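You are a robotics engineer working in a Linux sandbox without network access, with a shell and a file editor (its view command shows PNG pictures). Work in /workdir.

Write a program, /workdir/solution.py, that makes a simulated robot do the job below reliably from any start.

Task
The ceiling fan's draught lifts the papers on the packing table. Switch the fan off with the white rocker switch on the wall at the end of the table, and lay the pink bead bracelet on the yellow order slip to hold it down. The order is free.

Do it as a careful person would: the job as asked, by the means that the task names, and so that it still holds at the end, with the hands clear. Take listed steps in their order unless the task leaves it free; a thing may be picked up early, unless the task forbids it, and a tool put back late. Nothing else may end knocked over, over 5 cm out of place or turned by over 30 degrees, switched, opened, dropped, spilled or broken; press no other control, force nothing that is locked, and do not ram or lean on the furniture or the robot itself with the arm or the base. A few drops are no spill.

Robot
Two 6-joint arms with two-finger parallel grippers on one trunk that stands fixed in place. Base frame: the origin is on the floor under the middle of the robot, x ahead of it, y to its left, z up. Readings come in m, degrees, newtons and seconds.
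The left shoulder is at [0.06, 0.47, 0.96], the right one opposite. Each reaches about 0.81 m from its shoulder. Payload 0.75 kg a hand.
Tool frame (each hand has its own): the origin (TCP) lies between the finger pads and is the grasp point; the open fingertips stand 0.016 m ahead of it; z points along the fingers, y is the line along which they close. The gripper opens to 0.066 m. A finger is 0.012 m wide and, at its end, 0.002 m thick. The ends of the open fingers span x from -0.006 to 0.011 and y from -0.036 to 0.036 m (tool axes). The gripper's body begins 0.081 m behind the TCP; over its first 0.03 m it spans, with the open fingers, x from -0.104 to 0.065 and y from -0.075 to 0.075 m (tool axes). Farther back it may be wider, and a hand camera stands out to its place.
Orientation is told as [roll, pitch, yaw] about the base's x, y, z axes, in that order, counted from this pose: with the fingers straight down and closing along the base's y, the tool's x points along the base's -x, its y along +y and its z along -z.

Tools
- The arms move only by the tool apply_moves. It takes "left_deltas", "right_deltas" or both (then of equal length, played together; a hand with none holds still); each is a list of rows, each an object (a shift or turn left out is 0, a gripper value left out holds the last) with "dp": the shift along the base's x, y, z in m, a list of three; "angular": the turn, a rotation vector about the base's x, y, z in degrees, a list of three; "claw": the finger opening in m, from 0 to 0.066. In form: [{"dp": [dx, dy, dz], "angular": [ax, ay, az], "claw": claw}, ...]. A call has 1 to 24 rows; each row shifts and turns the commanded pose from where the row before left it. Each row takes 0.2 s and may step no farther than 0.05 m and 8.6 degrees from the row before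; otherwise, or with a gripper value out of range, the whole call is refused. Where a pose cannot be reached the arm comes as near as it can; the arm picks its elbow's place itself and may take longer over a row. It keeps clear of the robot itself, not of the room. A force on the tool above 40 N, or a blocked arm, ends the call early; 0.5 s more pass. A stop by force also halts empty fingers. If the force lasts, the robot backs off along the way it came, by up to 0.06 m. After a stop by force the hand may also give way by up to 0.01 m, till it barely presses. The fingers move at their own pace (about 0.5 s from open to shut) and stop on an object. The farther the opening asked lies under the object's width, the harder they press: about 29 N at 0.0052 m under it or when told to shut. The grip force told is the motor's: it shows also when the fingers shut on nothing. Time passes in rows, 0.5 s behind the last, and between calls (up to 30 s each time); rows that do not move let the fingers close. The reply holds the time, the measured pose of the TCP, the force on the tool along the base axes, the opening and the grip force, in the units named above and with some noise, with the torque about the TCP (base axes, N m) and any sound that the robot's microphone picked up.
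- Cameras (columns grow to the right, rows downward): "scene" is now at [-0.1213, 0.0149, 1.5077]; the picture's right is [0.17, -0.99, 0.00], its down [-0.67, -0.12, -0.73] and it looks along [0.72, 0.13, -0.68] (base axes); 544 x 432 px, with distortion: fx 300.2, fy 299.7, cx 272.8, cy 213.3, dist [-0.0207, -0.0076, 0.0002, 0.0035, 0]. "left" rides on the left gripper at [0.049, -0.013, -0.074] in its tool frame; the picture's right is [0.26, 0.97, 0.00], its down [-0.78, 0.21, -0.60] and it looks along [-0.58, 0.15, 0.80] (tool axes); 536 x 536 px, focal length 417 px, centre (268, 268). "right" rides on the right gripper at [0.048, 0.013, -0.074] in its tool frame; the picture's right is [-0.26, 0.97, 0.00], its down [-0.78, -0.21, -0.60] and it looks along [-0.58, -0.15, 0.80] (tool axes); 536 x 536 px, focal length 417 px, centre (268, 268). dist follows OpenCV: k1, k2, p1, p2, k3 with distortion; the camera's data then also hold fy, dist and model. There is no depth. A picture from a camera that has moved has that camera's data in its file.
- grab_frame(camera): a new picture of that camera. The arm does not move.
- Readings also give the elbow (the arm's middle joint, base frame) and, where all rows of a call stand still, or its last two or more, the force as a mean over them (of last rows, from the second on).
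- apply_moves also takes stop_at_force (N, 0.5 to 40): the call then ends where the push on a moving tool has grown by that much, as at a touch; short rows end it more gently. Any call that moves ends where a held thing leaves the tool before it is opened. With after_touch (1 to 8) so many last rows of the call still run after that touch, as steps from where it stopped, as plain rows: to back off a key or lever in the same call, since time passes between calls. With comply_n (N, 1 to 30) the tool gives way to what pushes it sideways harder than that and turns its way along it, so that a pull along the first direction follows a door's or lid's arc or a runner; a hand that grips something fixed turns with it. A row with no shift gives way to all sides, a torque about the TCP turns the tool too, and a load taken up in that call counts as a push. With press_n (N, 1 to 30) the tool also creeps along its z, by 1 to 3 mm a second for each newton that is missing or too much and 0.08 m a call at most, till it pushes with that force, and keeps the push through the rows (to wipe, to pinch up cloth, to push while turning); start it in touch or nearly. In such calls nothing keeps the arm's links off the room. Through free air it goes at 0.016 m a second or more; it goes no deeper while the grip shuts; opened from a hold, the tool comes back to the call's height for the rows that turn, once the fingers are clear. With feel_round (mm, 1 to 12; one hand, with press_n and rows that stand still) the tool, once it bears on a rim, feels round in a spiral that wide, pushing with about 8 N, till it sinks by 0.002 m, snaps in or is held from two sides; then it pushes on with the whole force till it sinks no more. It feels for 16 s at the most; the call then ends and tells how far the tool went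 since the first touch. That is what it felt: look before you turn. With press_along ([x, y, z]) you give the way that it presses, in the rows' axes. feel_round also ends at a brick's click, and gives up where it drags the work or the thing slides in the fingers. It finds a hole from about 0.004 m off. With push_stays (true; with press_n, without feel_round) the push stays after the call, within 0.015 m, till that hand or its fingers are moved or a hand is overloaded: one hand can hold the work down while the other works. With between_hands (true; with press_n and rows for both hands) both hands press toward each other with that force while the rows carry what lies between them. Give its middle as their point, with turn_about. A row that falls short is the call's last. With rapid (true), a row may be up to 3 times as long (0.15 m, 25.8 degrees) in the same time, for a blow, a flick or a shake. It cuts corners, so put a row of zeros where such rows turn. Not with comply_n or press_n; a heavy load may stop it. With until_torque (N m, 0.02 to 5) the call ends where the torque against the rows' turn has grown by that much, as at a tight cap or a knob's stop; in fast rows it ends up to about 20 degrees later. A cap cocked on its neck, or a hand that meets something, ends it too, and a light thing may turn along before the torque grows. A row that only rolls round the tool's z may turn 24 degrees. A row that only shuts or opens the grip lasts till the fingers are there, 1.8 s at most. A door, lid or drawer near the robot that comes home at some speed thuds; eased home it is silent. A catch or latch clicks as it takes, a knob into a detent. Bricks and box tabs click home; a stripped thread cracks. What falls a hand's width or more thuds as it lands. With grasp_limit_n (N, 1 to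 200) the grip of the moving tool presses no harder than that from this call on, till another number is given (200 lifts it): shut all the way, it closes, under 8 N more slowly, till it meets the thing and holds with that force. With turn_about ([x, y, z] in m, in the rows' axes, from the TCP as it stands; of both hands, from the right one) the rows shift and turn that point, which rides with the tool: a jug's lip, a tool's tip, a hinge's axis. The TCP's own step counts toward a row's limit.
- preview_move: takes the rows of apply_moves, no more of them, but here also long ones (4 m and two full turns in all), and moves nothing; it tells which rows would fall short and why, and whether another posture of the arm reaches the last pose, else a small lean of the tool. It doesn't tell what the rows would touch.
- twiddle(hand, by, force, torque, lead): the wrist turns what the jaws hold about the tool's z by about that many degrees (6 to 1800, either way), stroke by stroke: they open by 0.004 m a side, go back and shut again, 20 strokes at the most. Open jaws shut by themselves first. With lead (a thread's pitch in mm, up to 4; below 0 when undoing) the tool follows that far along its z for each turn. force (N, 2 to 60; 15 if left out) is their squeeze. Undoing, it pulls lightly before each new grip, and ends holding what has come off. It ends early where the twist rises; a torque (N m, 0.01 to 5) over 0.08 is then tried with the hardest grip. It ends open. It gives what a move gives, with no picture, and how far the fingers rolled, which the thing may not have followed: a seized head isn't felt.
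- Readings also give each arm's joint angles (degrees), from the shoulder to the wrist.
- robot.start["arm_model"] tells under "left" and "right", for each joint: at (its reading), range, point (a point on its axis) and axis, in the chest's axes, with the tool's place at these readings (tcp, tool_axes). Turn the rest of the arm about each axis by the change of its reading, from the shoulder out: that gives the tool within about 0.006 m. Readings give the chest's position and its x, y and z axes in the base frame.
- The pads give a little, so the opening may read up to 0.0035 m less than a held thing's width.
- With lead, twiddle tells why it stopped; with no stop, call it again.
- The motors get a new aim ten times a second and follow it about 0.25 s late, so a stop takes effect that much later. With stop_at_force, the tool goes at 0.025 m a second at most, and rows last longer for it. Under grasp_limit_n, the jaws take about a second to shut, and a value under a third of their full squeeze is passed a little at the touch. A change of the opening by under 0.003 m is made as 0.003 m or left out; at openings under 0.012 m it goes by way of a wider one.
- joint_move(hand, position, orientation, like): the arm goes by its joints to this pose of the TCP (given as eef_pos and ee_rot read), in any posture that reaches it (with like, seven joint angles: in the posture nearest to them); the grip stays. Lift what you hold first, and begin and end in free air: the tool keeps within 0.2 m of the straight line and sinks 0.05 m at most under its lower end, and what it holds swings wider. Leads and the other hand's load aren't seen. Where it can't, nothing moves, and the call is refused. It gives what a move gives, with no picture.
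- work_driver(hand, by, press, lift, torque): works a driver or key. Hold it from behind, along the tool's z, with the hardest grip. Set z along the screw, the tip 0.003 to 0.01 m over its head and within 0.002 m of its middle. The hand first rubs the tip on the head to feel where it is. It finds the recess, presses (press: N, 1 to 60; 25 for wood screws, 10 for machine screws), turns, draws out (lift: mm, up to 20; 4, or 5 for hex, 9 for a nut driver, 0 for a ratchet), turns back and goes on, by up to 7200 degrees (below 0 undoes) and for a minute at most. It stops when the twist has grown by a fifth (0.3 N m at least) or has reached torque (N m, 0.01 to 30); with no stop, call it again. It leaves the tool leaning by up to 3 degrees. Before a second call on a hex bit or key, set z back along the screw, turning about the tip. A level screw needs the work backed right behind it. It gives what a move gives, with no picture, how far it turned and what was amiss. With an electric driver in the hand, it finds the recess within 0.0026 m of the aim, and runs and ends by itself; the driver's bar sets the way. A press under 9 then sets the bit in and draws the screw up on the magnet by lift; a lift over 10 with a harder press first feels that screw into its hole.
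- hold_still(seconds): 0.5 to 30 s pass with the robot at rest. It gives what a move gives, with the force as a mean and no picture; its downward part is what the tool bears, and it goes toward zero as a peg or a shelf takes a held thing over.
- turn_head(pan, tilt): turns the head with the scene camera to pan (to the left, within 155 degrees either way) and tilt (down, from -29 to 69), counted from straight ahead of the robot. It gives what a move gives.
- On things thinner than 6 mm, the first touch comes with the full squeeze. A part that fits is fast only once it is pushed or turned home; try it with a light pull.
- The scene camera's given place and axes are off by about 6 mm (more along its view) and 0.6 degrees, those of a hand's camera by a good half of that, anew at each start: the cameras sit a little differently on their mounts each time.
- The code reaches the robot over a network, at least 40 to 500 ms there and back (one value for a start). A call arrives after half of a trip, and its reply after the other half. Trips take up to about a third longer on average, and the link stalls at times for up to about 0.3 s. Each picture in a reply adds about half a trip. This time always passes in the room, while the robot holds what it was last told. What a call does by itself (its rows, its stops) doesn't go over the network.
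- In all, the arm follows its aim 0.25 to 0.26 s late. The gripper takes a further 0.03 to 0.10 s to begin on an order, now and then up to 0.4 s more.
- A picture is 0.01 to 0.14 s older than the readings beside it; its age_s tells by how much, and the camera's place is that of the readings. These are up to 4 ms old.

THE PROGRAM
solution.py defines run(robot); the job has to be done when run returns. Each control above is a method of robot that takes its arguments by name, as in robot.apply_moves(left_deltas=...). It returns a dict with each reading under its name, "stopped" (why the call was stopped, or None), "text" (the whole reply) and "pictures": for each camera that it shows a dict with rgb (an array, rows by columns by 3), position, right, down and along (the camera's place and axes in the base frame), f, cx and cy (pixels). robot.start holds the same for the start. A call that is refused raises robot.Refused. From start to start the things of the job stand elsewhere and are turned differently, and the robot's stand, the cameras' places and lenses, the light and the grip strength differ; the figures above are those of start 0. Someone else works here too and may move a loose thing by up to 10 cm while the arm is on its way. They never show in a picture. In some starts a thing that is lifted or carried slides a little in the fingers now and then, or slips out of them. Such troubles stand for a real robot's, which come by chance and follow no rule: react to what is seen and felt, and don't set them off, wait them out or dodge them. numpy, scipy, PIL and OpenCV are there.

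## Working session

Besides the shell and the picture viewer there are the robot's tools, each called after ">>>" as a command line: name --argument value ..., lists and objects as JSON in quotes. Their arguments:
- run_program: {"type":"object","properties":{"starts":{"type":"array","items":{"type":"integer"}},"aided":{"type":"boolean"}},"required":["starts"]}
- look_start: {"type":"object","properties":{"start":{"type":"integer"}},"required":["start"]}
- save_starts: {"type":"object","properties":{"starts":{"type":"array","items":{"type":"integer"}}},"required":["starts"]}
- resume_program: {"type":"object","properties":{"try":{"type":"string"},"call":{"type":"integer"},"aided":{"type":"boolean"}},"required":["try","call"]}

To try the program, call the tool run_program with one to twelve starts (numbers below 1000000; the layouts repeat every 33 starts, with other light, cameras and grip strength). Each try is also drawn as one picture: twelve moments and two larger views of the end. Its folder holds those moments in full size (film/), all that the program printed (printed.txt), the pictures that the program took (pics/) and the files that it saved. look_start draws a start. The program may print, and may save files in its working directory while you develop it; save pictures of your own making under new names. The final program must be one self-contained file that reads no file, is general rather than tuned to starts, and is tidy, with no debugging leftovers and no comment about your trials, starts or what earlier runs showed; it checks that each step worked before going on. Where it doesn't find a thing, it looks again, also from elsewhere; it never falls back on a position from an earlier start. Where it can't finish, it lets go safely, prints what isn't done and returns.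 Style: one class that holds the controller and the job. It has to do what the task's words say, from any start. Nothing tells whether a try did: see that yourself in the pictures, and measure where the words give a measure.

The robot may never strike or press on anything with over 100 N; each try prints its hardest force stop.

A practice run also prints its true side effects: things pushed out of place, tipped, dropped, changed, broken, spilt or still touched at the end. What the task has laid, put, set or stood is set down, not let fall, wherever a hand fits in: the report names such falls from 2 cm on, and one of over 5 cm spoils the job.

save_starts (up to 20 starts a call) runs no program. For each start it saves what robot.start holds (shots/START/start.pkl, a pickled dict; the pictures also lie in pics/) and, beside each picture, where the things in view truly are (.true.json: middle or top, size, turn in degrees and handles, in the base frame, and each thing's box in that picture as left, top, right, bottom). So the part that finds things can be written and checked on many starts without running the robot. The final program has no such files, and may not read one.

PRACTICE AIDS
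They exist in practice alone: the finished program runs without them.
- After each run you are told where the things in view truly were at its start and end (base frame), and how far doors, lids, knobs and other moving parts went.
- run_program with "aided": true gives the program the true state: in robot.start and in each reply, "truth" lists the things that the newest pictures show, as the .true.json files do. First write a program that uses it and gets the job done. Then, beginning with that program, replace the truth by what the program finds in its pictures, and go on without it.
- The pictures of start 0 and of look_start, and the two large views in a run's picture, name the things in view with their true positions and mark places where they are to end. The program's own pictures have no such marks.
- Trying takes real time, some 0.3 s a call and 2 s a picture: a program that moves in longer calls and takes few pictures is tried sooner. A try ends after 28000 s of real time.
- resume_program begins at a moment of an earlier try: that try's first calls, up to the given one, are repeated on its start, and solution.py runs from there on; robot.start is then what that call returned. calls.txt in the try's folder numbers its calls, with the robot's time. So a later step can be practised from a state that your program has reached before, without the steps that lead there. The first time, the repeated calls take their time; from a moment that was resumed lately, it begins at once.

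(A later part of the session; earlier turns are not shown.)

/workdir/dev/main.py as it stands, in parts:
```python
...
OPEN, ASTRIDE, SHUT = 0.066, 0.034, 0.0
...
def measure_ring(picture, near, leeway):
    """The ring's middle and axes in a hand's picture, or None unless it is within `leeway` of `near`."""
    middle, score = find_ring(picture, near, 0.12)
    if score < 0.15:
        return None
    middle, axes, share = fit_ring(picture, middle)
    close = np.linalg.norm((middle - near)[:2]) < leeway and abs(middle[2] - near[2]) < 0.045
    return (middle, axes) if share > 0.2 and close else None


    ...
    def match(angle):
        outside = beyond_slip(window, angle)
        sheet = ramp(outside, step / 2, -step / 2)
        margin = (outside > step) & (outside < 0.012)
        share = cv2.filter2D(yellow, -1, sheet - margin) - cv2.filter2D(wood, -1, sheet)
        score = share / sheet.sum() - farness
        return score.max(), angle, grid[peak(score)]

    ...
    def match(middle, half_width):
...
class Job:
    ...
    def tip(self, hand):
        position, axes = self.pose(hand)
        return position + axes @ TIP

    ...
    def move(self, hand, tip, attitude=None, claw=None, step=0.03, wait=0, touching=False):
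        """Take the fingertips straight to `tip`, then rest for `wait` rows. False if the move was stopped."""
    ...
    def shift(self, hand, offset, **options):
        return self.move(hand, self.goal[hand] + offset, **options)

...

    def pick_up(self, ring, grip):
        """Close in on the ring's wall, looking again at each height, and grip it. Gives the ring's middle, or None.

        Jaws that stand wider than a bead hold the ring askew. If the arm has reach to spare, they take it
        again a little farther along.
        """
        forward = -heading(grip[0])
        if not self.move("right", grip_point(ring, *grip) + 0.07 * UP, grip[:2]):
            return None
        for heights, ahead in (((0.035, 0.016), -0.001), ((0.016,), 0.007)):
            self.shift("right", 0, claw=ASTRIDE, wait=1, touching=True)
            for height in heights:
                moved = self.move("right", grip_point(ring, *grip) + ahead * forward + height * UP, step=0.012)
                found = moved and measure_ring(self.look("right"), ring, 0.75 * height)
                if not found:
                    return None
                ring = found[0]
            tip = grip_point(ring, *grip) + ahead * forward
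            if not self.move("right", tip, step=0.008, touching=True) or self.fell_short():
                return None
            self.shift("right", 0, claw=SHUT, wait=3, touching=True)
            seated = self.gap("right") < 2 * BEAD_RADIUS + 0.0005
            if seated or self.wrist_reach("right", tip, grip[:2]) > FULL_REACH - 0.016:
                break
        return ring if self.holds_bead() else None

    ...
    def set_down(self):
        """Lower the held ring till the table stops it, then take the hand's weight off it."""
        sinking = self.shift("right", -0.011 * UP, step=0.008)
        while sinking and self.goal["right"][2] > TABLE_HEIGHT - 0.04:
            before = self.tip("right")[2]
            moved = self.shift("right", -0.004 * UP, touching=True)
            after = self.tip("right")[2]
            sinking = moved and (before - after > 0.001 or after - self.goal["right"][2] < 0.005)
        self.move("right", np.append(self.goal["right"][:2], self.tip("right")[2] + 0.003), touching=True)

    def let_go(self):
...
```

```bash
cd /workdir && cut -c1-260 runs/015_start25/trace.txt | grep -B16 -A14 "stopped in"; echo; cut -c1-150 runs/015_start29/trace.txt | grep -v FIT_SW | head -70
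```

```text
   r 44.3 [403.2 -58.8 784.6] err [ 1.6 -1.9  1.7] F8 g 0.034 0.1 ([0.389, -0.014, 0.756], 0, -66.0)
   pic 9 right
FIND_RING ([390.7 -22.7 752.9] 0.564)
FIT_RING ([388.7 -21.4 748.8] up[0.8 3.9]yaw29 0.696)
   r 46.0 [393.9 -51.5 760.3] err [-1.7  0.1  0.5] F6 g 0.034 0.0 ([0.389, -0.014, 0.756], 0, -66.0)
   pic 10 right
FIND_RING ([388.7 -19.4 748.8] 0.616)
FIT_RING ([389.  -18.4 748.6] up[0.5 3. ]yaw29 0.625)
   r 47.8 [394.9 -49.2 750.2] err [-1.  -0.6  6.5] F28 g 0.0348 2.7 ([0.389, -0.014, 0.756], 0, -66.0)
   r 49.7 [398.1 -46.7 749.6] err [2.2 1.9 6. ] F15 g 0.0148 32.9 ([0.39, -0.011, 0.759], 5, -66.0)
   r 51.1 [397.1 -43.3 750.3] err [1.2 5.4 6.6] F16 g 0.0333 0.0 ([0.39, -0.011, 0.756], 0, -66.0)
   r 52.4 [400.2 -52.5 758.9] err [-3.6 -5.7 -0.8] F9 g 0.0337 0.1 ([0.39, -0.011, 0.756], 0, -66.0)
   pic 11 right
FIND_RING ([389.  -16.4 748.6] 0.653)
FIT_RING ([389.3 -15.9 748.3] up[1.4 3.2]yaw29 0.607)
   r 54.2 [405.8 -45.  750. ] err [ 1.7 -0.6  6.6] F30 g 0.0344 2.4 ([0.39, -0.011, 0.756], 0, -66.0)
   r 55.1 [406.  -42.2 749.5] err [1.9 2.2 6.1] F1 g 0.0196 0.1 ([0.4, -0.01, 0.756], 0, -84.0) !!stopped in row 1 (right hand): the force on the tool passed its limit at 40 N (the readings are from after the stop); the commande
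PICK_UP None
   r 56.6 [407.5 -43.3 750.9] err [ 1.5 -1.1  1.3] F13 g 0.0337 0.0 ([0.4, -0.01, 0.756], 0, -84.0)
   r 59.5 [410.6 -39.6 900.3] err [ 4.6  2.6 10.3] F9 g 0.0337 0.0 ([0.4, -0.01, 0.756], 0, -84.0)
   r 63.5 [ 560.  -467.   955.3] err [0.  2.9 5.3] F18 g 0.0659 0.1 ([0.4, -0.01, 0.756], 0, -84.0)
   pic 12 scene
FIND_RING ([398.   4. 756.] 0.861)
FIND_SLIP ([ 547. -184.  750.] 2.374 0.903)
PLAN_GRIP (3.622 0.209 1)
   r 68.5 [419.7   0.2 900.4] err [-1.7 -3.9  4.4] F26 g 0.0659 0.0 ([0.4, -0.01, 0.756], 0, -84.0)
   r 69.8 [422.8   3.3 837.4] err [ 1.4 -0.9  1.4] F8 g 0.0659 0.0 ([0.4, -0.01, 0.756], 0, -84.0)
   pic 13 right
FIND_RING ([406. -22. 756.] 0.784)
FIT_RING ([405.4 -23.1 752.7] up[-0.8  4.6]yaw10 0.905)
PLAN_GRIP (3.579 0.209 1)

   pic 0 scene
FIND_SWITCH ([ 710.6  419.5 1212.4] 0.605)
   pic 1 scene
FIND_FAN (slice(186, 218, None) slice(298, 347, None))
   l 9.2 [ 595.6  344.3 1141.2] err [-2.6  0.5 -3.7] F16 g 0.0661 0.0 -0.0
   pic 2 left
FIND_SWITCH ([ 701.6  416.8 1192.6] 0.650)
   l 11.3 [ 660.6  376.9 1189.4] err [ 0.5  0.3 -2.4] F19 g 0.0 23.3 -0.0
   pic 3 left
   l 12.9 [ 682.7  400.2 1192.6] err [-0.8  0.  -3.1] F18 g 0.0 23.0 -0.0
   pic 4 left
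   l 14.6 [ 694.1  411.6 1195.8] err [-0.3 -0.6 -0.8] F22 g 0.0 23.8 -0.0
   l 15.6 [ 696.5  412.9 1195.9] err [ 0.7 -0.7 -0.7] F22 g 0.0 23.4 -0.0
   l 16.6 [ 697.4  414.1 1195.6] err [ 0.2 -0.9 -1. ] F18 g 0.0 23.3 -0.0
   l 17.6 [ 698.6  415.9 1195.8] err [-0.  -0.6 -0.8] F21 g 0.0 23.3 -0.0
   l 18.6 [ 700.1  415.4 1196.3] err [ 0.1 -2.5 -0.3] F23 g 0.0 24.1 0.0006
   l 19.6 [ 701.2  416.6 1196.4] err [-0.2 -2.7 -0.2] F24 g 0.0 23.8 0.0023 !!heard: click
   l 21.2 [ 663.3  381.5 1195.8] err [ 0.1  0.4 -0.8] F23 g 0.0 23.3 -0.0
   pic 5 scene
DIMMING 0.509
   l 23.0 [ 576.2  331.9 1198.3] err [-0.4  0.8  1.7] F19 g 0.0 23.6 -0.0
   l 26.6 [ 297.7  467.8 1143. ] err [ 0.1 -2.2  2.2] F6 g 0.0661 0.1 -0.0
The fan is off.
   pic 6 right
   pic 7 scene
FIND_RING ([438. -92. 756.] 0.995)
FIND_SLIP ([ 676. -172.  750.] 2.374 0.919)
PLAN_GRIP (3.456 0.576 1)
   r 34.5 [ 400.3 -182.3  943.8] err [-32.4 -77.9  47.8] F7 g 0.0661 0.2 ([0.422, -0.087, 0.756], 0, 125.0)
   r 36.5 [ 426.8 -110.4  891.1] err [-6.  -5.9 -4.9] F5 g 0.0661 0.0 ([0.422, -0.087, 0.756], 0, 125.0)
   r 37.8 [ 433.  -105.7  836.4] err [ 0.2 -1.2  0.4] F6 g 0.0661 0.0 ([0.422, -0.087, 0.756], 0, 125.0)
   pic 8 right
FIND_RING ([418. -84. 756.] 0.816)
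FIT_RING ([418.1 -83.3 755.2] up[ 1.7 -5.3]yaw33 0.964)
PLAN_GRIP (3.459 0.524 1)
PLAN_ROUTE ([ 94.4 -73.9  -0. ] [ 201.5 -109.9   -0. ])
   r 39.3 [ 427.5 -111.8  820.3] err [-2.1  0.3 -1.4] F8 g 0.0661 0.0 ([0.422, -0.087, 0.756], 0, 125.0)
   r 40.5 [ 427.5 -112.1  819.8] err [-2.2 -0.  -1.8] F4 g 0.0338 0.2 ([0.422, -0.087, 0.756], 0, 125.0)
   r 42.0 [ 427.4 -113.5  788.2] err [-1.3 -1.1  1.5] F8 g 0.0338 0.0 ([0.422, -0.087, 0.756], 0, 125.0)
   pic 9 right
FIND_RING ([418.1 -85.3 755.2] 0.601)
FIT_RING ([419.1 -85.2 755.3] up[ 0.7 -4.4]yaw33 0.643)
   r 43.6 [ 427.8 -112.6  765.9] err [-1.9  1.7 -1.9] F6 g 0.0338 0.1 ([0.422, -0.087, 0.756], 0, 125.0)
   pic 10 right
FIND_RING ([419.1 -87.2 755.3] 0.594)
FIT_RING ([419.4 -86.3 755.3] up[ 0.7 -4.1]yaw33 0.601)
   r 45.2 [ 428.5 -113.4  753.4] err [-1.6  2.   1.7] F10 g 0.0338 0.2 ([0.422, -0.087, 0.756], 0, 125.0)
   r 47.0 [ 428.  -112.4  753.4] err [-2.1  3.   1.6] F9 g 0.016 32.7 ([0.417, -0.083, 0.756], 0, 130.0)
   r 48.4 [ 429.8 -115.4  753.1] err [-0.3  0.   1.3] F13 g 0.0331 0.1 ([0.417, -0.083, 0.756], 0, 130.0)
   r 49.6 [ 438.4 -113.6  768.1] err [ 0.7 -0.6  0.4] F9 g 0.0342 0.0 ([0.417, -0.083, 0.756], 0, 130.0)
   pic 11 right
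FIND_RING ([415.4 -82.3 755.3] 0.534)
FIT_RING ([414.  -81.7 756.1] up[ 0.9 -3.2]yaw38 0.512)
   r 51.2 [ 434.4 -105.6  753.5] err [2.2 2.7 0.8] F7 g 0.0338 0.0 ([0.417, -0.083, 0.756], 0, 130.0)
   r 53.0 [ 434.4 -104.9  754.5] err [2.2 3.4 1.9] F6 g 0.011 33.4 ([0.425, -0.076, 0.756], 0, 110.0)
PICK_UP [414.  -81.7 756.1]
   r 54.4 [ 433.8 -106.5  777.7] err [-0.6 -1.6 -1.8] F10 g 0.011 33.0 ([0.424, -0.078, 0.779], 1, 110.0)
   r 56.4 [ 522.4 -183.6  775.2] err [-2.1 -1.6 -4.3] F18 g 0.0106 32.9 ([0.517, -0.152, 0.777], 2, 100.0)
   r 58.4 [ 626.9 -224.6  777. ] err [-0.6 -4.6 -2.5] F22 g 0.0106 33.1 ([0.626, -0.193, 0.779], 2, 91.0)
   r 59.8 [ 668.2 -192.5  777.2] err [-0.2 -0.9 -2.3] F30 g 0.0106 32.5 ([0.667, -0.161, 0.778], 2, 91.0)
   pic 12 right
FIND_RING ([ 666.1 -160.   778.3] 0.497)
FIT_RING ([ 667.4 -160.7  773.6] up[  1.6 -11.8]yaw3 0.387)
FIND_SLIP ([ 654.1 -165.3  750.1] 2.339 0.380)
   r 61.2 [ 655.3 -196.8  779.1] err [ 0.1  0.3 -0.4] F31 g 0.0106 32.5 ([0.654, -0.165, 0.781], 1, 92.0)
   pic 13 right
FIND_RING ([ 658.3 -161.   775.8] 0.423)
FIT_RING ([ 659.3 -162.1  777.2] up[16.8 -0.4]yaw9 0.286)
FIND_SLIP ([ 654.1 -163.3  750.1] 2.339 0.578)
   r 62.5 [ 650.1 -197.6  780.8] err [-0.1  0.3  1.3] F31 g 0.0106 32.7 ([0.648, -0.166, 0.782], 1, 92.0)
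```

```bash
cd /workdir && python3 - <<'E'
s=open('dev/main.py').read()
def rep(a,b):
    global s
    assert s.count(a)==1,(s.count(a),a)
    s=s.replace(a,b)
rep('''    def pick_up(self, ring, grip):
''','''    def ease_off(self, rise):
        """Take the right hand's weight off what it has come down on."""
        self.move("right", np.append(self.goal["right"][:2], self.tip("right")[2] + rise), touching=True)

    def pick_up(self, ring, grip):
''')
rep('''                return None
            self.shift("right", 0, claw=SHUT, wait=3, touching=True)
''','''                return None
            if self.tip("right")[2] > tip[2] + 0.003:  # pressed on the table, the fingers would scrape as they shut
                self.ease_off(-0.001)
            self.shift("right", 0, claw=SHUT, wait=3, touching=True)
''')
rep('''        """Lower the held ring till the table stops it, then take the hand's weight off it."""
''','''        """Lower the held ring till the table stops it."""
''')
rep('''        self.move("right", np.append(self.goal["right"][:2], self.tip("right")[2] + 0.003), touching=True)
''','''        self.ease_off(0.003)
''')
open('dev/main.py','w').write(s)
E
awk 'length>120{print FILENAME": "FNR": "length}' dev/main.py; cat dev/main.py dev/spy.py > solution.py
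cat > dev/t14.py <<'E'
import sys,re,glob
for run in sys.argv[1:]:
  for f in sorted(glob.glob(f'runs/{run}_*/trace.txt')):
    R=[]
    for l in open(f):
        m=re.match(r'\s+r (\S+) \[(.*?)\] err \[(.*?)\] F(\d+) g (\S+) (\S+)',l)
        if m:
            R.append((m[2].split()[2],' '.join(m[3].split()),m[4],float(m[5]),float(m[6])))
            if len(R)>1 and abs(R[-2][3]-.034)<.002 and R[-1][3]<.025:
                print(f[5:-10],' | '.join(f'z{r[0]} e[{r[1]}] F{r[2]}' for r in R),'gap',R[-1][3])
        elif 'FIT_RING' in l: R=[]
E
```

```text
(no output)
```

>>> run_program --starts '[25,28,69,70,3,19]' --aided true

```text
start 25: the program ran to its end; ended at 83 s after 55 calls; force stops 0; side effects: none; picture: runs/016_start25/film.png
truly, at the start (base frame, m): fan wall switch middle [0.595, 0.383, 1.2], slid to -0.0 (shut 0.0, open 0.002); bead bracelet middle [0.389, -0.014, 0.756], turned -66.0 degrees; order slip middle [0.548, -0.202, 0.75], turned -45.0 degrees; hall door middle [0.227, 0.794, 0.999], turned to 0.0 degrees (shut 0.0, open 100.0); gift box middle [0.613, 0.156, 1.235], turned -45.0 degrees
truly, at the end (base frame, m): fan wall switch middle [0.595, 0.383, 1.2], slid to -0.0 (shut 0.0, open 0.002); bead bracelet middle [0.544, -0.206, 0.757], turned -93.0 degrees; order slip middle [0.548, -0.202, 0.75], turned -45.0 degrees; hall door middle [0.227, 0.794, 0.999], turned to 0.0 degrees (shut 0.0, open 100.0); gift box middle [0.613, 0.156, 1.235], turned -45.0 degrees
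truly, parts that move: fan wall switch slides from 0 (shut) to 2 (open) mm: -0 at the start, -0 to 2 on the way, -0 at the end; hall door turns from 0 (shut) to 100 (open) degrees: 0 at the start, 0 to 0 on the way, 0 at the end; eyelet press lever turns from 0 (shut) to 50 (open) degrees: -0 at the start, -0 to -0 on the way, -0 at the end; eyelet press ram slides from 0 (shut) to 55 (open) mm: -0 at the start, -0 to -0 on the way, -0 at the end; seal embosser handle turns from 0 (shut) to 18 (open) degrees: -0 at the start, -0 to -0 on the way, -0 at the end
Fmax 26 picks 1 | !!heard: click DIMMING 0.502 The fan is off. The bracelet lies on the slip.

start 28: the program ran to its end; ended at 78 s after 54 calls; force stops 0; side effects: none; picture: runs/016_start28/film.png
truly, at the start (base frame, m): fan wall switch middle [0.701, 0.418, 1.2], slid to -0.0 (shut 0.0, open 0.002); bead bracelet middle [0.415, -0.074, 0.756], turned -80.0 degrees; order slip middle [0.654, -0.166, 0.75], turned -45.0 degrees; hall door middle [0.333, 0.829, 0.999], turned to 0.0 degrees (shut 0.0, open 100.0)
truly, at the end (base frame, m): fan wall switch middle [0.701, 0.418, 1.2], slid to -0.0 (shut 0.0, open 0.002); bead bracelet middle [0.654, -0.171, 0.757], turned -90.0 degrees; order slip middle [0.653, -0.167, 0.75], turned -45.0 degrees; hall door middle [0.333, 0.829, 0.999], turned to 0.0 degrees (shut 0.0, open 100.0)
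truly, parts that move: fan wall switch slides from 0 (shut) to 2 (open) mm: -0 at the start, -0 to 1.5 on the way, -0 at the end; hall door turns from 0 (shut) to 100 (open) degrees: 0 at the start, 0 to 0 on the way, 0 at the end; eyelet press lever turns from 0 (shut) to 50 (open) degrees: -0 at the start, -0 to -0 on the way, -0 at the end; eyelet press ram slides from 0 (shut) to 55 (open) mm: -0 at the start, -0 to -0 on the way, -0 at the end; seal embosser handle turns from 0 (shut) to 18 (open) degrees: -0 at the start, -0 to -0 on the way, -0 at the end
Fmax 30 picks 1 | !!heard: click DIMMING 0.526 The fan is off. The bracelet lies on the slip.

start 69: the program ran to its end; ended at 111 s after 67 calls; force stops 0; side effects: none; picture: runs/016_start69/film.png
truly, at the start (base frame, m): fan wall switch middle [0.701, 0.418, 1.2], slid to -0.0 (shut 0.0, open 0.002); bead bracelet middle [0.436, -0.057, 0.756], turned 136.0 degrees; order slip middle [0.654, -0.166, 0.75], turned -45.0 degrees; hall door middle [0.333, 0.829, 0.999], turned to 0.0 degrees (shut 0.0, open 100.0)
truly, at the end (base frame, m): fan wall switch middle [0.701, 0.418, 1.2], slid to -0.0 (shut 0.0, open 0.002); bead bracelet middle [0.648, -0.17, 0.757], turned 150.0 degrees; order slip middle [0.654, -0.166, 0.75], turned -45.0 degrees; hall door middle [0.333, 0.829, 0.999], turned to 0.0 degrees (shut 0.0, open 100.0)
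truly, parts that move: fan wall switch slides from 0 (shut) to 2 (open) mm: -0 at the start, -0 to 1.7 on the way, -0 at the end; hall door turns from 0 (shut) to 100 (open) degrees: 0 at the start, 0 to 0 on the way, 0 at the end; eyelet press lever turns from 0 (shut) to 50 (open) degrees: -0 at the start, -0 to -0 on the way, -0 at the end; eyelet press ram slides from 0 (shut) to 55 (open) mm: -0 at the start, -0 to -0 on the way, -0 at the end; seal embosser handle turns from 0 (shut) to 18 (open) degrees: -0 at the start, -0 to -0 on the way, -0 at the end
Fmax 29 picks 2 | !!heard: click DIMMING 0.580 The fan is off. The bracelet lies on the slip.

start 70: the program ran to its end; ended at 102 s after 69 calls; force stops 0; side effects: none; picture: runs/016_start70/film.png
truly, at the start (base frame, m): fan wall switch middle [0.63, 0.348, 1.2], slid to -0.0 (shut 0.0, open 0.002); bead bracelet middle [0.457, -0.057, 0.756], turned 160.0 degrees; order slip middle [0.583, -0.237, 0.75], turned -45.0 degrees; hall door middle [0.263, 0.759, 0.999], turned to 0.0 degrees (shut 0.0, open 100.0)
truly, at the end (base frame, m): fan wall switch middle [0.63, 0.348, 1.2], slid to -0.0 (shut 0.0, open 0.002); bead bracelet middle [0.582, -0.231, 0.757], turned 148.0 degrees; order slip middle [0.583, -0.237, 0.75], turned -45.0 degrees; hall door middle [0.263, 0.759, 0.999], turned to 0.0 degrees (shut 0.0, open 100.0)
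truly, parts that move: fan wall switch slides from 0 (shut) to 2 (open) mm: -0 at the start, -0 to 1.3 on the way, -0 at the end; hall door turns from 0 (shut) to 100 (open) degrees: 0 at the start, 0 to 0 on the way, 0 at the end; eyelet press lever turns from 0 (shut) to 50 (open) degrees: -0 at the start, -0 to -0 on the way, -0 at the end; eyelet press ram slides from 0 (shut) to 55 (open) mm: -0 at the start, -0 to -0 on the way, -0 at the end; seal embosser handle turns from 0 (shut) to 18 (open) degrees: -0 at the start, -0 to -0 on the way, -0 at the end
Fmax 29 picks 2 | !!heard: click DIMMING 0.545 The fan is off. The bracelet lies on the slip.

start 3: the program ran to its end; ended at 105 s after 72 calls; force stops 0; side effects: none; picture: runs/016_start3/film.png
truly, at the start (base frame, m): fan wall switch middle [0.701, 0.418, 1.2], slid to -0.0 (shut 0.0, open 0.002); bead bracelet middle [0.436, -0.057, 0.756], turned 136.0 degrees; order slip middle [0.654, -0.166, 0.75], turned -45.0 degrees; hall door middle [0.333, 0.829, 0.999], turned to 0.0 degrees (shut 0.0, open 100.0)
truly, at the end (base frame, m): fan wall switch middle [0.701, 0.418, 1.2], slid to -0.0 (shut 0.0, open 0.002); bead bracelet middle [0.652, -0.167, 0.757], turned 152.0 degrees; order slip middle [0.655, -0.166, 0.75], turned -45.0 degrees; hall door middle [0.333, 0.829, 0.999], turned to 0.0 degrees (shut 0.0, open 100.0)
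truly, parts that move: fan wall switch slides from 0 (shut) to 2 (open) mm: -0 at the start, -0 to 1.5 on the way, -0 at the end; hall door turns from 0 (shut) to 100 (open) degrees: 0 at the start, 0 to 0 on the way, 0 at the end; eyelet press lever turns from 0 (shut) to 50 (open) degrees: -0 at the start, -0 to -0 on the way, -0 at the end; eyelet press ram slides from 0 (shut) to 55 (open) mm: -0 at the start, -0 to -0 on the way, -0 at the end; seal embosser handle turns from 0 (shut) to 18 (open) degrees: -0 at the start, -0 to -0 on the way, -0 at the end
Fmax 30 picks 2 | !!heard: click DIMMING 0.495 The fan is off. The bracelet lies on the slip.

start 19: the program ran to its end; ended at 97 s after 60 calls; force stops 0; side effects: none; picture: runs/016_start19/film.png
truly, at the start (base frame, m): fan wall switch middle [0.701, 0.348, 1.2], slid to -0.0 (shut 0.0, open 0.002); bead bracelet middle [0.472, -0.12, 0.756], turned 170.0 degrees; order slip middle [0.654, -0.237, 0.75], turned -45.0 degrees; hall door middle [0.333, 0.759, 0.999], turned to 0.0 degrees (shut 0.0, open 100.0)
truly, at the end (base frame, m): fan wall switch middle [0.701, 0.348, 1.2], slid to -0.0 (shut 0.0, open 0.002); bead bracelet middle [0.648, -0.242, 0.757], turned 140.0 degrees; order slip middle [0.654, -0.237, 0.75], turned -45.0 degrees; hall door middle [0.333, 0.759, 0.999], turned to 0.0 degrees (shut 0.0, open 100.0)
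truly, parts that move: fan wall switch slides from 0 (shut) to 2 (open) mm: -0 at the start, -0 to 1.1 on the way, -0 at the end; hall door turns from 0 (shut) to 100 (open) degrees: 0 at the start, 0 to 0 on the way, 0 at the end; eyelet press lever turns from 0 (shut) to 50 (open) degrees: -0 at the start, -0 to -0 on the way, -0 at the end; eyelet press ram slides from 0 (shut) to 55 (open) mm: -0 at the start, -0 to -0 on the way, -0 at the end; bracelet drawer slides from 0 (shut) to 392 (open) mm: 0 at the start, 0 to 0 on the way, 0 at the end; seal embosser handle turns from 0 (shut) to 18 (open) degrees: -0 at the start, -0 to -0 on the way, -0 at the end
Fmax 31 picks 1 | !!heard: click DIMMING 0.471 The fan is off. The bracelet lies on the slip.
```

```bash
cd /workdir && python3 dev/t14.py 016
```

```text
016_start19 z751. e[-0.2 -0.4 5.2] F26 | z750.7 e[-3. -1.5 0.7] F8 | z751.2 e[-3. -2.9 1.1] F3 gap 0.0158
016_start19 z751.1 e[3.7 2.2 5.2] F15 | z750.8 e[-1.3 -1.2 0.7] F19 | z751.5 e[-1.7 -1.7 1.4] F13 gap 0.011
016_start25 z750.3 e[1.4 3.2 6.4] F26 | z752.5 e[-1. 2. 3.1] F9 | z755.8 e[-0.4 3.6 6.4] F9 gap 0.0111
016_start28 z752.4 e[-2.5 -0.2 3.2] F15 | z752.3 e[-2.4 -1.7 0.9] F12 | z752.8 e[-1.5 -1.8 1.4] F13 gap 0.011
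016_start3 z750.8 e[0.5 -0.4 5.5] F26 | z750.5 e[-0.8 -0.4 0.6] F22 | z750.5 e[-1.1 -0.4 0.6] F27 gap 0.0158
016_start3 z750.7 e[0.7 0.9 5.5] F15 | z750.5 e[-1. -0.3 0.8] F30 | z750.7 e[-1.5 -0. 1.] F1 gap 0.0117
016_start69 z749.4 e[5.5 1.9 6.2] F10 | z748.6 e[0.3 -3.8 0.2] F18 | z748.9 e[-0. -3.9 0.5] F17 gap 0.0109
016_start70 z751. e[-1.7 -4. 2.8] F23 | z750.7 e[-3. 0.5 2.4] F18 gap 0.0155
016_start70 z750.9 e[3. 1.2 2.3] F17 | z750.4 e[-0. 5.6 1.8] F8 gap 0.011
```

```bash
cd /workdir && cut -c1-150 runs/016_start25/trace.txt | grep -B10 -A22 "PICK_UP"; grep -c "left the tool" runs/016*/trace.txt; for s in 69 70 3; do echo $s; cut -c1-150 runs/016_start$s/trace.txt | grep -B5 "PICK_UP None"; done
```

```text
   pic 9 right
FIND_RING ([390.7 -22.7 753.2] 0.561)
FIT_RING ([388.8 -21.3 748.7] up[1.  3.8]yaw29 0.696)
   r 47.6 [394.8 -52.1 760.1] err [-1.  -0.6  0.3] F5 g 0.034 0.1 ([0.389, -0.014, 0.756], 0, -66.0)
   pic 10 right
FIND_RING ([388.8 -19.3 748.7] 0.613)
FIT_RING ([389.  -18.3 748.9] up[1.1 3.4]yaw29 0.619)
   r 49.4 [397.4 -45.3 750.3] err [1.4 3.2 6.4] F26 g 0.0344 1.8 ([0.389, -0.014, 0.756], 0, -66.0)
   r 50.4 [395.  -46.5 752.5] err [-1.   2.   3.1] F9 g 0.034 0.1 ([0.389, -0.014, 0.756], 0, -66.0)
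   r 52.3 [395.6 -44.9 755.8] err [-0.4  3.6  6.4] F9 g 0.0111 33.3 ([0.394, -0.009, 0.761], 8, -81.0)
PICK_UP [389.  -18.3 748.9]
   r 54.0 [395.5 -44.4 783.2] err [-0.1  0.5  2.4] F10 g 0.0111 32.5 ([0.394, -0.008, 0.789], 8, -81.0)
   r 56.2 [ 369.9 -162.5  784.9] err [-1.1  1.9  4.1] F16 g 0.0107 33.1 ([0.366, -0.127, 0.791], 9, -74.0)
   r 58.1 [ 430.6 -241.2  779.4] err [ 1.8 -1.7 -1.3] F14 g 0.0107 32.9 ([0.434, -0.208, 0.784], 8, -86.0)
   r 60.4 [ 553.8 -239.6  777.3] err [-0.5 -1.6 -3.5] F20 g 0.0107 32.3 ([0.562, -0.208, 0.783], 9, -94.0)
   pic 11 right
FIND_RING ([ 563.3 -202.3  770.2] 0.483)
FIT_RING ([ 560.  -206.6  772.9] up[-6.2 -4.9]yaw1 0.375)
FIND_SLIP ([ 543.7 -206.7  742.9] 2.443 0.520)
   r 62.0 [ 540.2 -240.3  778.3] err [ 2.1 -0.4 -2.5] F20 g 0.0107 32.5 ([0.548, -0.208, 0.785], 9, -93.0)
   pic 12 right
FIND_RING ([ 546.  -207.1  774. ] 0.500)
FIT_RING ([ 545.7 -207.2  774.3] up[-6.7 -5.5]yaw1 0.357)
FIND_SLIP ([ 545.7 -204.7  742.9] 2.409 0.602)
CARRY None
   r 63.7 [ 538.1 -240.3  768. ] err [-0.1 -0.4 -1.8] F6 g 0.0107 33.1 ([0.546, -0.208, 0.773], 9, -93.0)
   r 64.8 [ 539.  -239.1  766.1] err [0.8 0.8 0.3] F7 g 0.0107 33.1 ([0.547, -0.207, 0.772], 9, -93.0)
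   r 65.8 [ 538.5 -239.1  762.1] err [0.4 0.8 0.3] F6 g 0.0107 32.9 ([0.547, -0.207, 0.768], 9, -93.0)
   r 66.9 [ 538.2 -239.1  759.3] err [-0.   0.8  1.5] F7 g 0.0107 33.1 ([0.546, -0.207, 0.765], 9, -93.0)
   r 67.9 [ 538.3 -238.8  757.3] err [0.1 1.2 3.6] F8 g 0.0107 33.1 ([0.547, -0.207, 0.763], 9, -93.0)
   r 69.0 [ 539.6 -237.8  757.3] err [1.4 2.1 7.5] F11 g 0.0107 32.8 ([0.548, -0.206, 0.763], 10, -93.0)
   r 70.1 [ 535.3 -237.6  760. ] err [-2.9  2.3 -0.3] F17 g 0.0107 33.1 ([0.543, -0.206, 0.766], 9, -93.0)
SET_DOWN None
runs/016_start19/trace.txt:0
runs/016_start25/trace.txt:0
runs/016_start28/trace.txt:0
runs/016_start3/trace.txt:0
runs/016_start69/trace.txt:0
runs/016_start70/trace.txt:0
69
   r 47.0 [ 456.4 -101.1  813.9] err [-1.2 -0.4  0.8] F13 g 0.0339 0.0 ([0.436, -0.057, 0.756], 0, 136.0)
   r 48.7 [ 457.5 -102.7  777.5] err [ 0.7 -1.4 -0.6] F6 g 0.0339 0.0 ([0.493, -0.068, 0.756], 0, 136.0)
   pic 9 right
FIND_RING ([502.2 -83.  746.8] 0.485)
FIT_RING ([500.9 -82.9 745.2] up[-3.6  2.3]yaw45 0.482)
PICK_UP None
70
   r 41.3 [451.7 -89.1 818.6] err [ 0.9 -0.9  0.2] F25 g 0.034 0.0 ([0.442, -0.13, 0.756], 0, 160.0)
   r 42.7 [450.4 -89.3 782. ] err [ 0.6 -1.2 -1.5] F7 g 0.034 0.0 ([0.442, -0.13, 0.756], 0, 160.0)
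   pic 9 right
FIND_RING ([ 438.3 -131.2  753.4] 0.464)
FIT_RING ([ 438.9 -132.8  751.8] up[7.6 1.7]yaw71 0.458)
PICK_UP None
3
   r 41.6 [ 462.  -102.   815.5] err [-1.   0.3  1.5] F9 g 0.034 0.0 ([0.436, -0.057, 0.756], 0, 136.0)
   r 43.0 [ 461.9 -103.6  779.7] err [-0.3 -0.9  0.7] F6 g 0.034 0.0 ([0.52, -0.045, 0.756], 0, 136.0)
   pic 9 right
FIND_RING ([530.  -64.3 747.5] 0.211)
FIT_RING ([532.1 -58.6 741.4] up[-7.3 -5.4]yaw46 0.232)
PICK_UP None
```

```bash
cd /workdir && python3 - <<'E'
s=open('dev/main.py').read()
s=s.replace("tip[2] + 0.003:  # pressed","tip[2] + 0.004:  # pressed").replace("self.ease_off(-0.001)","self.ease_off(-0.002)")
open('dev/main.py','w').write(s)
E
grep -n "ease_off" -B1 dev/main.py; cat dev/main.py dev/spy.py > solution.py
```

```text
802-
803:    def ease_off(self, rise):
--
827-            if self.tip("right")[2] > tip[2] + 0.004:  # pressed on the table, the fingers would scrape as they shut
828:                self.ease_off(-0.002)
--
867-            sinking = moved and (before - after > 0.001 or after - self.goal["right"][2] < 0.005)
868:        self.ease_off(0.003)
```

>>> run_program --starts '[25,119,120,121,122,123,124,125,126,127,128,129]' --aided true

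```text
start 25: the program ran to its end; ended at 83 s after 55 calls; force stops 0; side effects: none; picture: runs/017_start25/film.png
truly, at the start (base frame, m): fan wall switch middle [0.595, 0.383, 1.2], slid to -0.0 (shut 0.0, open 0.002); bead bracelet middle [0.389, -0.014, 0.756], turned -66.0 degrees; order slip middle [0.548, -0.202, 0.75], turned -45.0 degrees; hall door middle [0.227, 0.794, 0.999], turned to 0.0 degrees (shut 0.0, open 100.0); gift box middle [0.613, 0.156, 1.235], turned -45.0 degrees
truly, at the end (base frame, m): fan wall switch middle [0.595, 0.383, 1.2], slid to -0.0 (shut 0.0, open 0.002); bead bracelet middle [0.546, -0.207, 0.757], turned -93.0 degrees; order slip middle [0.548, -0.202, 0.75], turned -45.0 degrees; hall door middle [0.227, 0.794, 0.999], turned to 0.0 degrees (shut 0.0, open 100.0); gift box middle [0.613, 0.156, 1.235], turned -45.0 degrees
truly, parts that move: fan wall switch slides from 0 (shut) to 2 (open) mm: -0 at the start, -0 to 1.7 on the way, -0 at the end; hall door turns from 0 (shut) to 100 (open) degrees: 0 at the start, 0 to 0 on the way, 0 at the end; eyelet press lever turns from 0 (shut) to 50 (open) degrees: -0 at the start, -0 to -0 on the way, -0 at the end; eyelet press ram slides from 0 (shut) to 55 (open) mm: -0 at the start, -0 to -0 on the way, -0 at the end; seal embosser handle turns from 0 (shut) to 18 (open) degrees: -0 at the start, -0 to -0 on the way, -0 at the end
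Fmax 26 picks 1 | !!heard: click DIMMING 0.432 The fan is off. The bracelet lies on the slip.

start 119: the program ran to its end; ended at 91 s after 54 calls; force stops 0; side effects: none; picture: runs/017_start119/film.png
truly, at the start (base frame, m): fan wall switch middle [0.666, 0.312, 1.2], slid to -0.0 (shut 0.0, open 0.002); bead bracelet middle [0.443, -0.112, 0.756], turned 80.0 degrees; order slip middle [0.619, -0.272, 0.75], turned -45.0 degrees; hall door middle [0.298, 0.723, 0.999], turned to 0.0 degrees (shut 0.0, open 100.0)
truly, at the end (base frame, m): fan wall switch middle [0.666, 0.312, 1.2], slid to -0.0 (shut 0.0, open 0.002); bead bracelet middle [0.614, -0.277, 0.757], turned 83.0 degrees; order slip middle [0.619, -0.272, 0.75], turned -45.0 degrees; hall door middle [0.298, 0.723, 0.999], turned to 0.0 degrees (shut 0.0, open 100.0)
truly, parts that move: fan wall switch slides from 0 (shut) to 2 (open) mm: -0 at the start, -0 to 2 on the way, -0 at the end; hall door turns from 0 (shut) to 100 (open) degrees: 0 at the start, 0 to 0 on the way, 0 at the end; eyelet press lever turns from 0 (shut) to 50 (open) degrees: -0 at the start, -0 to -0 on the way, -0 at the end; eyelet press ram slides from 0 (shut) to 55 (open) mm: -0 at the start, -0 to -0 on the way, -0 at the end; seal embosser handle turns from 0 (shut) to 18 (open) degrees: -0 at the start, -0 to -0 on the way, -0 at the end
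Fmax 29 picks 1 | !!heard: click DIMMING 0.412 The fan is off. The bracelet lies on the slip.

start 120: the program ran to its end; ended at 92 s after 64 calls; force stops 0; side effects: none; picture: runs/017_start120/film.png
truly, at the start (base frame, m): fan wall switch middle [0.63, 0.348, 1.2], slid to -0.0 (shut 0.0, open 0.002); bead bracelet middle [0.467, -0.03, 0.756], turned 123.0 degrees; order slip middle [0.583, -0.237, 0.75], turned -45.0 degrees; hall door middle [0.263, 0.759, 0.999], turned to 0.0 degrees (shut 0.0, open 100.0)
truly, at the end (base frame, m): fan wall switch middle [0.63, 0.348, 1.2], slid to -0.0 (shut 0.0, open 0.002); bead bracelet middle [0.581, -0.238, 0.757], turned 82.0 degrees; order slip middle [0.584, -0.237, 0.75], turned -45.0 degrees; hall door middle [0.263, 0.759, 0.999], turned to 0.0 degrees (shut 0.0, open 100.0)
truly, parts that move: fan wall switch slides from 0 (shut) to 2 (open) mm: -0 at the start, -0 to 1.3 on the way, -0 at the end; hall door turns from 0 (shut) to 100 (open) degrees: 0 at the start, 0 to 0 on the way, 0 at the end; eyelet press lever turns from 0 (shut) to 50 (open) degrees: -0 at the start, -0 to -0 on the way, -0 at the end; eyelet press ram slides from 0 (shut) to 55 (open) mm: -0 at the start, -0 to -0 on the way, -0 at the end; seal embosser handle turns from 0 (shut) to 18 (open) degrees: -0 at the start, -0 to -0 on the way, -0 at the end
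Fmax 29 picks 2 | !!heard: click DIMMING 0.485 The fan is off. The bracelet lies on the slip.

start 121: the program ran to its end; ended at 90 s after 56 calls; force stops 0; side effects: none; picture: runs/017_start121/film.png
truly, at the start (base frame, m): fan wall switch middle [0.666, 0.312, 1.2], slid to -0.0 (shut 0.0, open 0.002); bead bracelet middle [0.47, -0.098, 0.756], turned -169.0 degrees; order slip middle [0.619, -0.272, 0.75], turned -45.0 degrees; hall door middle [0.298, 0.723, 0.999], turned to 0.0 degrees (shut 0.0, open 100.0)
truly, at the end (base frame, m): fan wall switch middle [0.666, 0.312, 1.2], slid to -0.0 (shut 0.0, open 0.002); bead bracelet middle [0.621, -0.273, 0.757], turned 143.0 degrees; order slip middle [0.619, -0.272, 0.75], turned -45.0 degrees; hall door middle [0.298, 0.723, 0.999], turned to 0.0 degrees (shut 0.0, open 100.0)
truly, parts that move: fan wall switch slides from 0 (shut) to 2 (open) mm: -0 at the start, -0 to 1.2 on the way, -0 at the end; hall door turns from 0 (shut) to 100 (open) degrees: 0 at the start, 0 to 0 on the way, 0 at the end; eyelet press lever turns from 0 (shut) to 50 (open) degrees: -0 at the start, -0 to -0 on the way, -0 at the end; eyelet press ram slides from 0 (shut) to 55 (open) mm: -0 at the start, -0 to -0 on the way, -0 at the end; seal embosser handle turns from 0 (shut) to 18 (open) degrees: -0 at the start, -0 to -0 on the way, -0 at the end
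Fmax 26 picks 1 | !!heard: click DIMMING 0.415 The fan is off. The bracelet lies on the slip.

start 122: the program ran to its end; ended at 97 s after 65 calls; force stops 0; side effects: none; picture: runs/017_start122/film.png
truly, at the start (base frame, m): fan wall switch middle [0.63, 0.348, 1.2], slid to -0.0 (shut 0.0, open 0.002); bead bracelet middle [0.41, -0.079, 0.756], turned -153.0 degrees; order slip middle [0.583, -0.237, 0.75], turned -45.0 degrees; hall door middle [0.263, 0.759, 0.999], turned to 0.0 degrees (shut 0.0, open 100.0)
truly, at the end (base frame, m): fan wall switch middle [0.63, 0.348, 1.2], slid to -0.0 (shut 0.0, open 0.002); bead bracelet middle [0.579, -0.241, 0.757], turned -151.0 degrees; order slip middle [0.579, -0.237, 0.75], turned -45.0 degrees; hall door middle [0.263, 0.759, 0.999], turned to 0.0 degrees (shut 0.0, open 100.0)
truly, parts that move: fan wall switch slides from 0 (shut) to 2 (open) mm: -0 at the start, -0 to 1.2 on the way, -0 at the end; hall door turns from 0 (shut) to 100 (open) degrees: 0 at the start, 0 to 0 on the way, 0 at the end; eyelet press lever turns from 0 (shut) to 50 (open) degrees: -0 at the start, -0 to -0 on the way, -0 at the end; eyelet press ram slides from 0 (shut) to 55 (open) mm: -0 at the start, -0 to -0 on the way, -0 at the end; seal embosser handle turns from 0 (shut) to 18 (open) degrees: -0 at the start, -0 to -0 on the way, -0 at the end
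Fmax 30 picks 2 | !!heard: click DIMMING 0.569 The fan is off. The bracelet lies on the slip.

start 123: the program ran to its end; ended at 85 s after 58 calls; force stops 0; side effects: none; picture: runs/017_start123/film.png
truly, at the start (base frame, m): fan wall switch middle [0.701, 0.418, 1.2], slid to -0.0 (shut 0.0, open 0.002); bead bracelet middle [0.451, -0.088, 0.756], turned 177.0 degrees; order slip middle [0.654, -0.166, 0.75], turned -45.0 degrees; hall door middle [0.333, 0.829, 0.999], turned to 0.0 degrees (shut 0.0, open 100.0)
truly, at the end (base frame, m): fan wall switch middle [0.701, 0.418, 1.2], slid to -0.0 (shut 0.0, open 0.002); bead bracelet middle [0.655, -0.167, 0.757], turned 147.0 degrees; order slip middle [0.657, -0.165, 0.75], turned -45.0 degrees; hall door middle [0.333, 0.829, 0.999], turned to 0.0 degrees (shut 0.0, open 100.0)
truly, parts that move: fan wall switch slides from 0 (shut) to 2 (open) mm: -0 at the start, -0 to 2.2 on the way, -0 at the end; hall door turns from 0 (shut) to 100 (open) degrees: 0 at the start, 0 to 0 on the way, 0 at the end; eyelet press lever turns from 0 (shut) to 50 (open) degrees: -0 at the start, -0 to -0 on the way, -0 at the end; eyelet press ram slides from 0 (shut) to 55 (open) mm: -0 at the start, -0 to -0 on the way, -0 at the end; seal embosser handle turns from 0 (shut) to 18 (open) degrees: -0 at the start, -0 to -0 on the way, -0 at the end
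Fmax 34 picks 1 | !!heard: click DIMMING 0.539 The fan is off. The bracelet lies on the slip.

start 124: the program ran to its end; ended at 98 s after 65 calls; force stops 0; side effects: none; picture: runs/017_start124/film.png
truly, at the start (base frame, m): fan wall switch middle [0.595, 0.383, 1.2], slid to -0.0 (shut 0.0, open 0.002); bead bracelet middle [0.389, -0.014, 0.756], turned -66.0 degrees; order slip middle [0.548, -0.202, 0.75], turned -45.0 degrees; hall door middle [0.227, 0.794, 0.999], turned to 0.0 degrees (shut 0.0, open 100.0); gift box middle [0.613, 0.156, 1.235], turned -45.0 degrees
truly, at the end (base frame, m): fan wall switch middle [0.595, 0.383, 1.2], slid to -0.0 (shut 0.0, open 0.002); bead bracelet middle [0.546, -0.206, 0.757], turned -93.0 degrees; order slip middle [0.548, -0.201, 0.75], turned -45.0 degrees; hall door middle [0.227, 0.794, 0.999], turned to 0.0 degrees (shut 0.0, open 100.0); gift box middle [0.613, 0.156, 1.235], turned -45.0 degrees
truly, parts that move: fan wall switch slides from 0 (shut) to 2 (open) mm: -0 at the start, -0 to 1.5 on the way, -0 at the end; hall door turns from 0 (shut) to 100 (open) degrees: 0 at the start, 0 to 0 on the way, 0 at the end; eyelet press lever turns from 0 (shut) to 50 (open) degrees: -0 at the start, -0 to -0 on the way, -0 at the end; eyelet press ram slides from 0 (shut) to 55 (open) mm: -0 at the start, -0 to -0 on the way, -0 at the end; seal embosser handle turns from 0 (shut) to 18 (open) degrees: -0 at the start, -0 to -0 on the way, -0 at the end
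Fmax 27 picks 2 | !!heard: click DIMMING 0.425 The fan is off. The bracelet lies on the slip.

start 125: the program ran to its end; ended at 93 s after 59 calls; force stops 0; side effects: none; picture: runs/017_start125/film.png
truly, at the start (base frame, m): fan wall switch middle [0.701, 0.348, 1.2], slid to -0.0 (shut 0.0, open 0.002); bead bracelet middle [0.477, -0.103, 0.756], turned 7.0 degrees; order slip middle [0.654, -0.237, 0.75], turned -45.0 degrees; hall door middle [0.333, 0.759, 0.999], turned to 0.0 degrees (shut 0.0, open 100.0)
truly, at the end (base frame, m): fan wall switch middle [0.701, 0.348, 1.2], slid to -0.0 (shut 0.0, open 0.002); bead bracelet middle [0.651, -0.241, 0.757], turned -38.0 degrees; order slip middle [0.654, -0.237, 0.75], turned -45.0 degrees; hall door middle [0.333, 0.759, 0.999], turned to 0.0 degrees (shut 0.0, open 100.0)
truly, parts that move: fan wall switch slides from 0 (shut) to 2 (open) mm: -0 at the start, -0 to 2 on the way, -0 at the end; hall door turns from 0 (shut) to 100 (open) degrees: 0 at the start, 0 to 0 on the way, 0 at the end; eyelet press lever turns from 0 (shut) to 50 (open) degrees: -0 at the start, -0 to -0 on the way, -0 at the end; eyelet press ram slides from 0 (shut) to 55 (open) mm: -0 at the start, -0 to -0 on the way, -0 at the end; bracelet drawer slides from 0 (shut) to 392 (open) mm: 0 at the start, 0 to 0 on the way, 0 at the end; seal embosser handle turns from 0 (shut) to 18 (open) degrees: -0 at the start, -0 to -0 on the way, -0 at the end
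Fmax 29 picks 1 | !!heard: click DIMMING 0.492 The fan is off. The bracelet lies on the slip.

start 126: the program ran to its end; ended at 93 s after 65 calls; force stops 0; side effects: none; picture: runs/017_start126/film.png
truly, at the start (base frame, m): fan wall switch middle [0.701, 0.418, 1.2], slid to -0.0 (shut 0.0, open 0.002); bead bracelet middle [0.418, -0.077, 0.756], turned -67.0 degrees; order slip middle [0.654, -0.166, 0.75], turned -45.0 degrees; hall door middle [0.333, 0.829, 0.999], turned to 0.0 degrees (shut 0.0, open 100.0)
truly, at the end (base frame, m): fan wall switch middle [0.701, 0.418, 1.2], slid to -0.0 (shut 0.0, open 0.002); bead bracelet middle [0.65, -0.169, 0.757], turned -86.0 degrees; order slip middle [0.653, -0.167, 0.75], turned -45.0 degrees; hall door middle [0.333, 0.829, 0.999], turned to 0.0 degrees (shut 0.0, open 100.0)
truly, parts that move: fan wall switch slides from 0 (shut) to 2 (open) mm: -0 at the start, -0 to 1.5 on the way, -0 at the end; hall door turns from 0 (shut) to 100 (open) degrees: 0 at the start, 0 to 0 on the way, 0 at the end; eyelet press lever turns from 0 (shut) to 50 (open) degrees: -0 at the start, -0 to -0 on the way, -0 at the end; eyelet press ram slides from 0 (shut) to 55 (open) mm: -0 at the start, -0 to -0 on the way, -0 at the end; seal embosser handle turns from 0 (shut) to 18 (open) degrees: -0 at the start, -0 to -0 on the way, -0 at the end
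Fmax 28 picks 2 | !!heard: click DIMMING 0.351 The fan is off. The bracelet lies on the slip.

start 127: the program ran to its end; ended at 101 s after 67 calls; force stops 1, the hardest at 43 N; side effects: none; picture: runs/017_start127/film.png
truly, at the start (base frame, m): fan wall switch middle [0.701, 0.418, 1.2], slid to -0.0 (shut 0.0, open 0.002); bead bracelet middle [0.415, -0.074, 0.756], turned -80.0 degrees; order slip middle [0.654, -0.166, 0.75], turned -45.0 degrees; hall door middle [0.333, 0.829, 0.999], turned to 0.0 degrees (shut 0.0, open 100.0)
truly, at the end (base frame, m): fan wall switch middle [0.701, 0.418, 1.2], slid to -0.0 (shut 0.0, open 0.002); bead bracelet middle [0.653, -0.168, 0.757], turned -92.0 degrees; order slip middle [0.654, -0.167, 0.75], turned -45.0 degrees; hall door middle [0.333, 0.829, 0.999], turned to 0.0 degrees (shut 0.0, open 100.0)
truly, parts that move: fan wall switch slides from 0 (shut) to 2 (open) mm: -0 at the start, -0 to 1.5 on the way, -0 at the end; hall door turns from 0 (shut) to 100 (open) degrees: 0 at the start, 0 to 0 on the way, 0 at the end; eyelet press lever turns from 0 (shut) to 50 (open) degrees: -0 at the start, -0 to -0 on the way, -0 at the end; eyelet press ram slides from 0 (shut) to 55 (open) mm: -0 at the start, -0 to -0 on the way, -0 at the end; seal embosser handle turns from 0 (shut) to 18 (open) degrees: -0 at the start, -0 to -0 on the way, -0 at the end
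Fmax 29 picks 2 | !!heard: click !!stopped in row 1 (right hand): the force on the tool passed its limit at  DIMMING 0.589 The fan is off. The bracelet lies on the slip.

start 128: the program ran to its end; ended at 89 s after 59 calls; force stops 0; side effects: none; picture: runs/017_start128/film.png
truly, at the start (base frame, m): fan wall switch middle [0.701, 0.418, 1.2], slid to -0.0 (shut 0.0, open 0.002); bead bracelet middle [0.422, -0.087, 0.756], turned 125.0 degrees; order slip middle [0.654, -0.166, 0.75], turned -45.0 degrees; hall door middle [0.333, 0.829, 0.999], turned to 0.0 degrees (shut 0.0, open 100.0)
truly, at the end (base frame, m): fan wall switch middle [0.701, 0.418, 1.2], slid to -0.0 (shut 0.0, open 0.002); bead bracelet middle [0.653, -0.164, 0.757], turned 92.0 degrees; order slip middle [0.654, -0.166, 0.75], turned -45.0 degrees; hall door middle [0.333, 0.829, 0.999], turned to 0.0 degrees (shut 0.0, open 100.0)
truly, parts that move: fan wall switch slides from 0 (shut) to 2 (open) mm: -0 at the start, -0 to 1.9 on the way, -0 at the end; hall door turns from 0 (shut) to 100 (open) degrees: 0 at the start, 0 to 0 on the way, 0 at the end; eyelet press lever turns from 0 (shut) to 50 (open) degrees: -0 at the start, -0 to -0 on the way, -0 at the end; eyelet press ram slides from 0 (shut) to 55 (open) mm: -0 at the start, -0 to -0 on the way, -0 at the end; seal embosser handle turns from 0 (shut) to 18 (open) degrees: -0 at the start, -0 to -0 on the way, -0 at the end
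Fmax 30 picks 1 | !!heard: click DIMMING 0.533 The fan is off. The bracelet lies on the slip.

start 129: the program ran to its end; ended at 83 s after 60 calls; force stops 0; side effects: none; picture: runs/017_start129/film.png
truly, at the start (base frame, m): fan wall switch middle [0.63, 0.348, 1.2], slid to -0.0 (shut 0.0, open 0.002); bead bracelet middle [0.421, -0.096, 0.756], turned 62.0 degrees; order slip middle [0.583, -0.237, 0.75], turned -45.0 degrees; hall door middle [0.263, 0.759, 0.999], turned to 0.0 degrees (shut 0.0, open 100.0)
truly, at the end (base frame, m): fan wall switch middle [0.63, 0.348, 1.2], slid to -0.0 (shut 0.0, open 0.002); bead bracelet middle [0.579, -0.237, 0.757], turned 34.0 degrees; order slip middle [0.582, -0.235, 0.75], turned -45.0 degrees; hall door middle [0.263, 0.759, 0.999], turned to 0.0 degrees (shut 0.0, open 100.0)
truly, parts that move: fan wall switch slides from 0 (shut) to 2 (open) mm: -0 at the start, -0 to 1.6 on the way, -0 at the end; hall door turns from 0 (shut) to 100 (open) degrees: 0 at the start, 0 to 0 on the way, 0 at the end; eyelet press lever turns from 0 (shut) to 50 (open) degrees: -0 at the start, -0 to -0 on the way, -0 at the end; eyelet press ram slides from 0 (shut) to 55 (open) mm: -0 at the start, -0 to -0 on the way, -0 at the end; seal embosser handle turns from 0 (shut) to 18 (open) degrees: -0 at the start, -0 to -0 on the way, -0 at the end
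Fmax 22 picks 1 | !!heard: click DIMMING 0.457 The fan is off. The bracelet lies on the slip.
```

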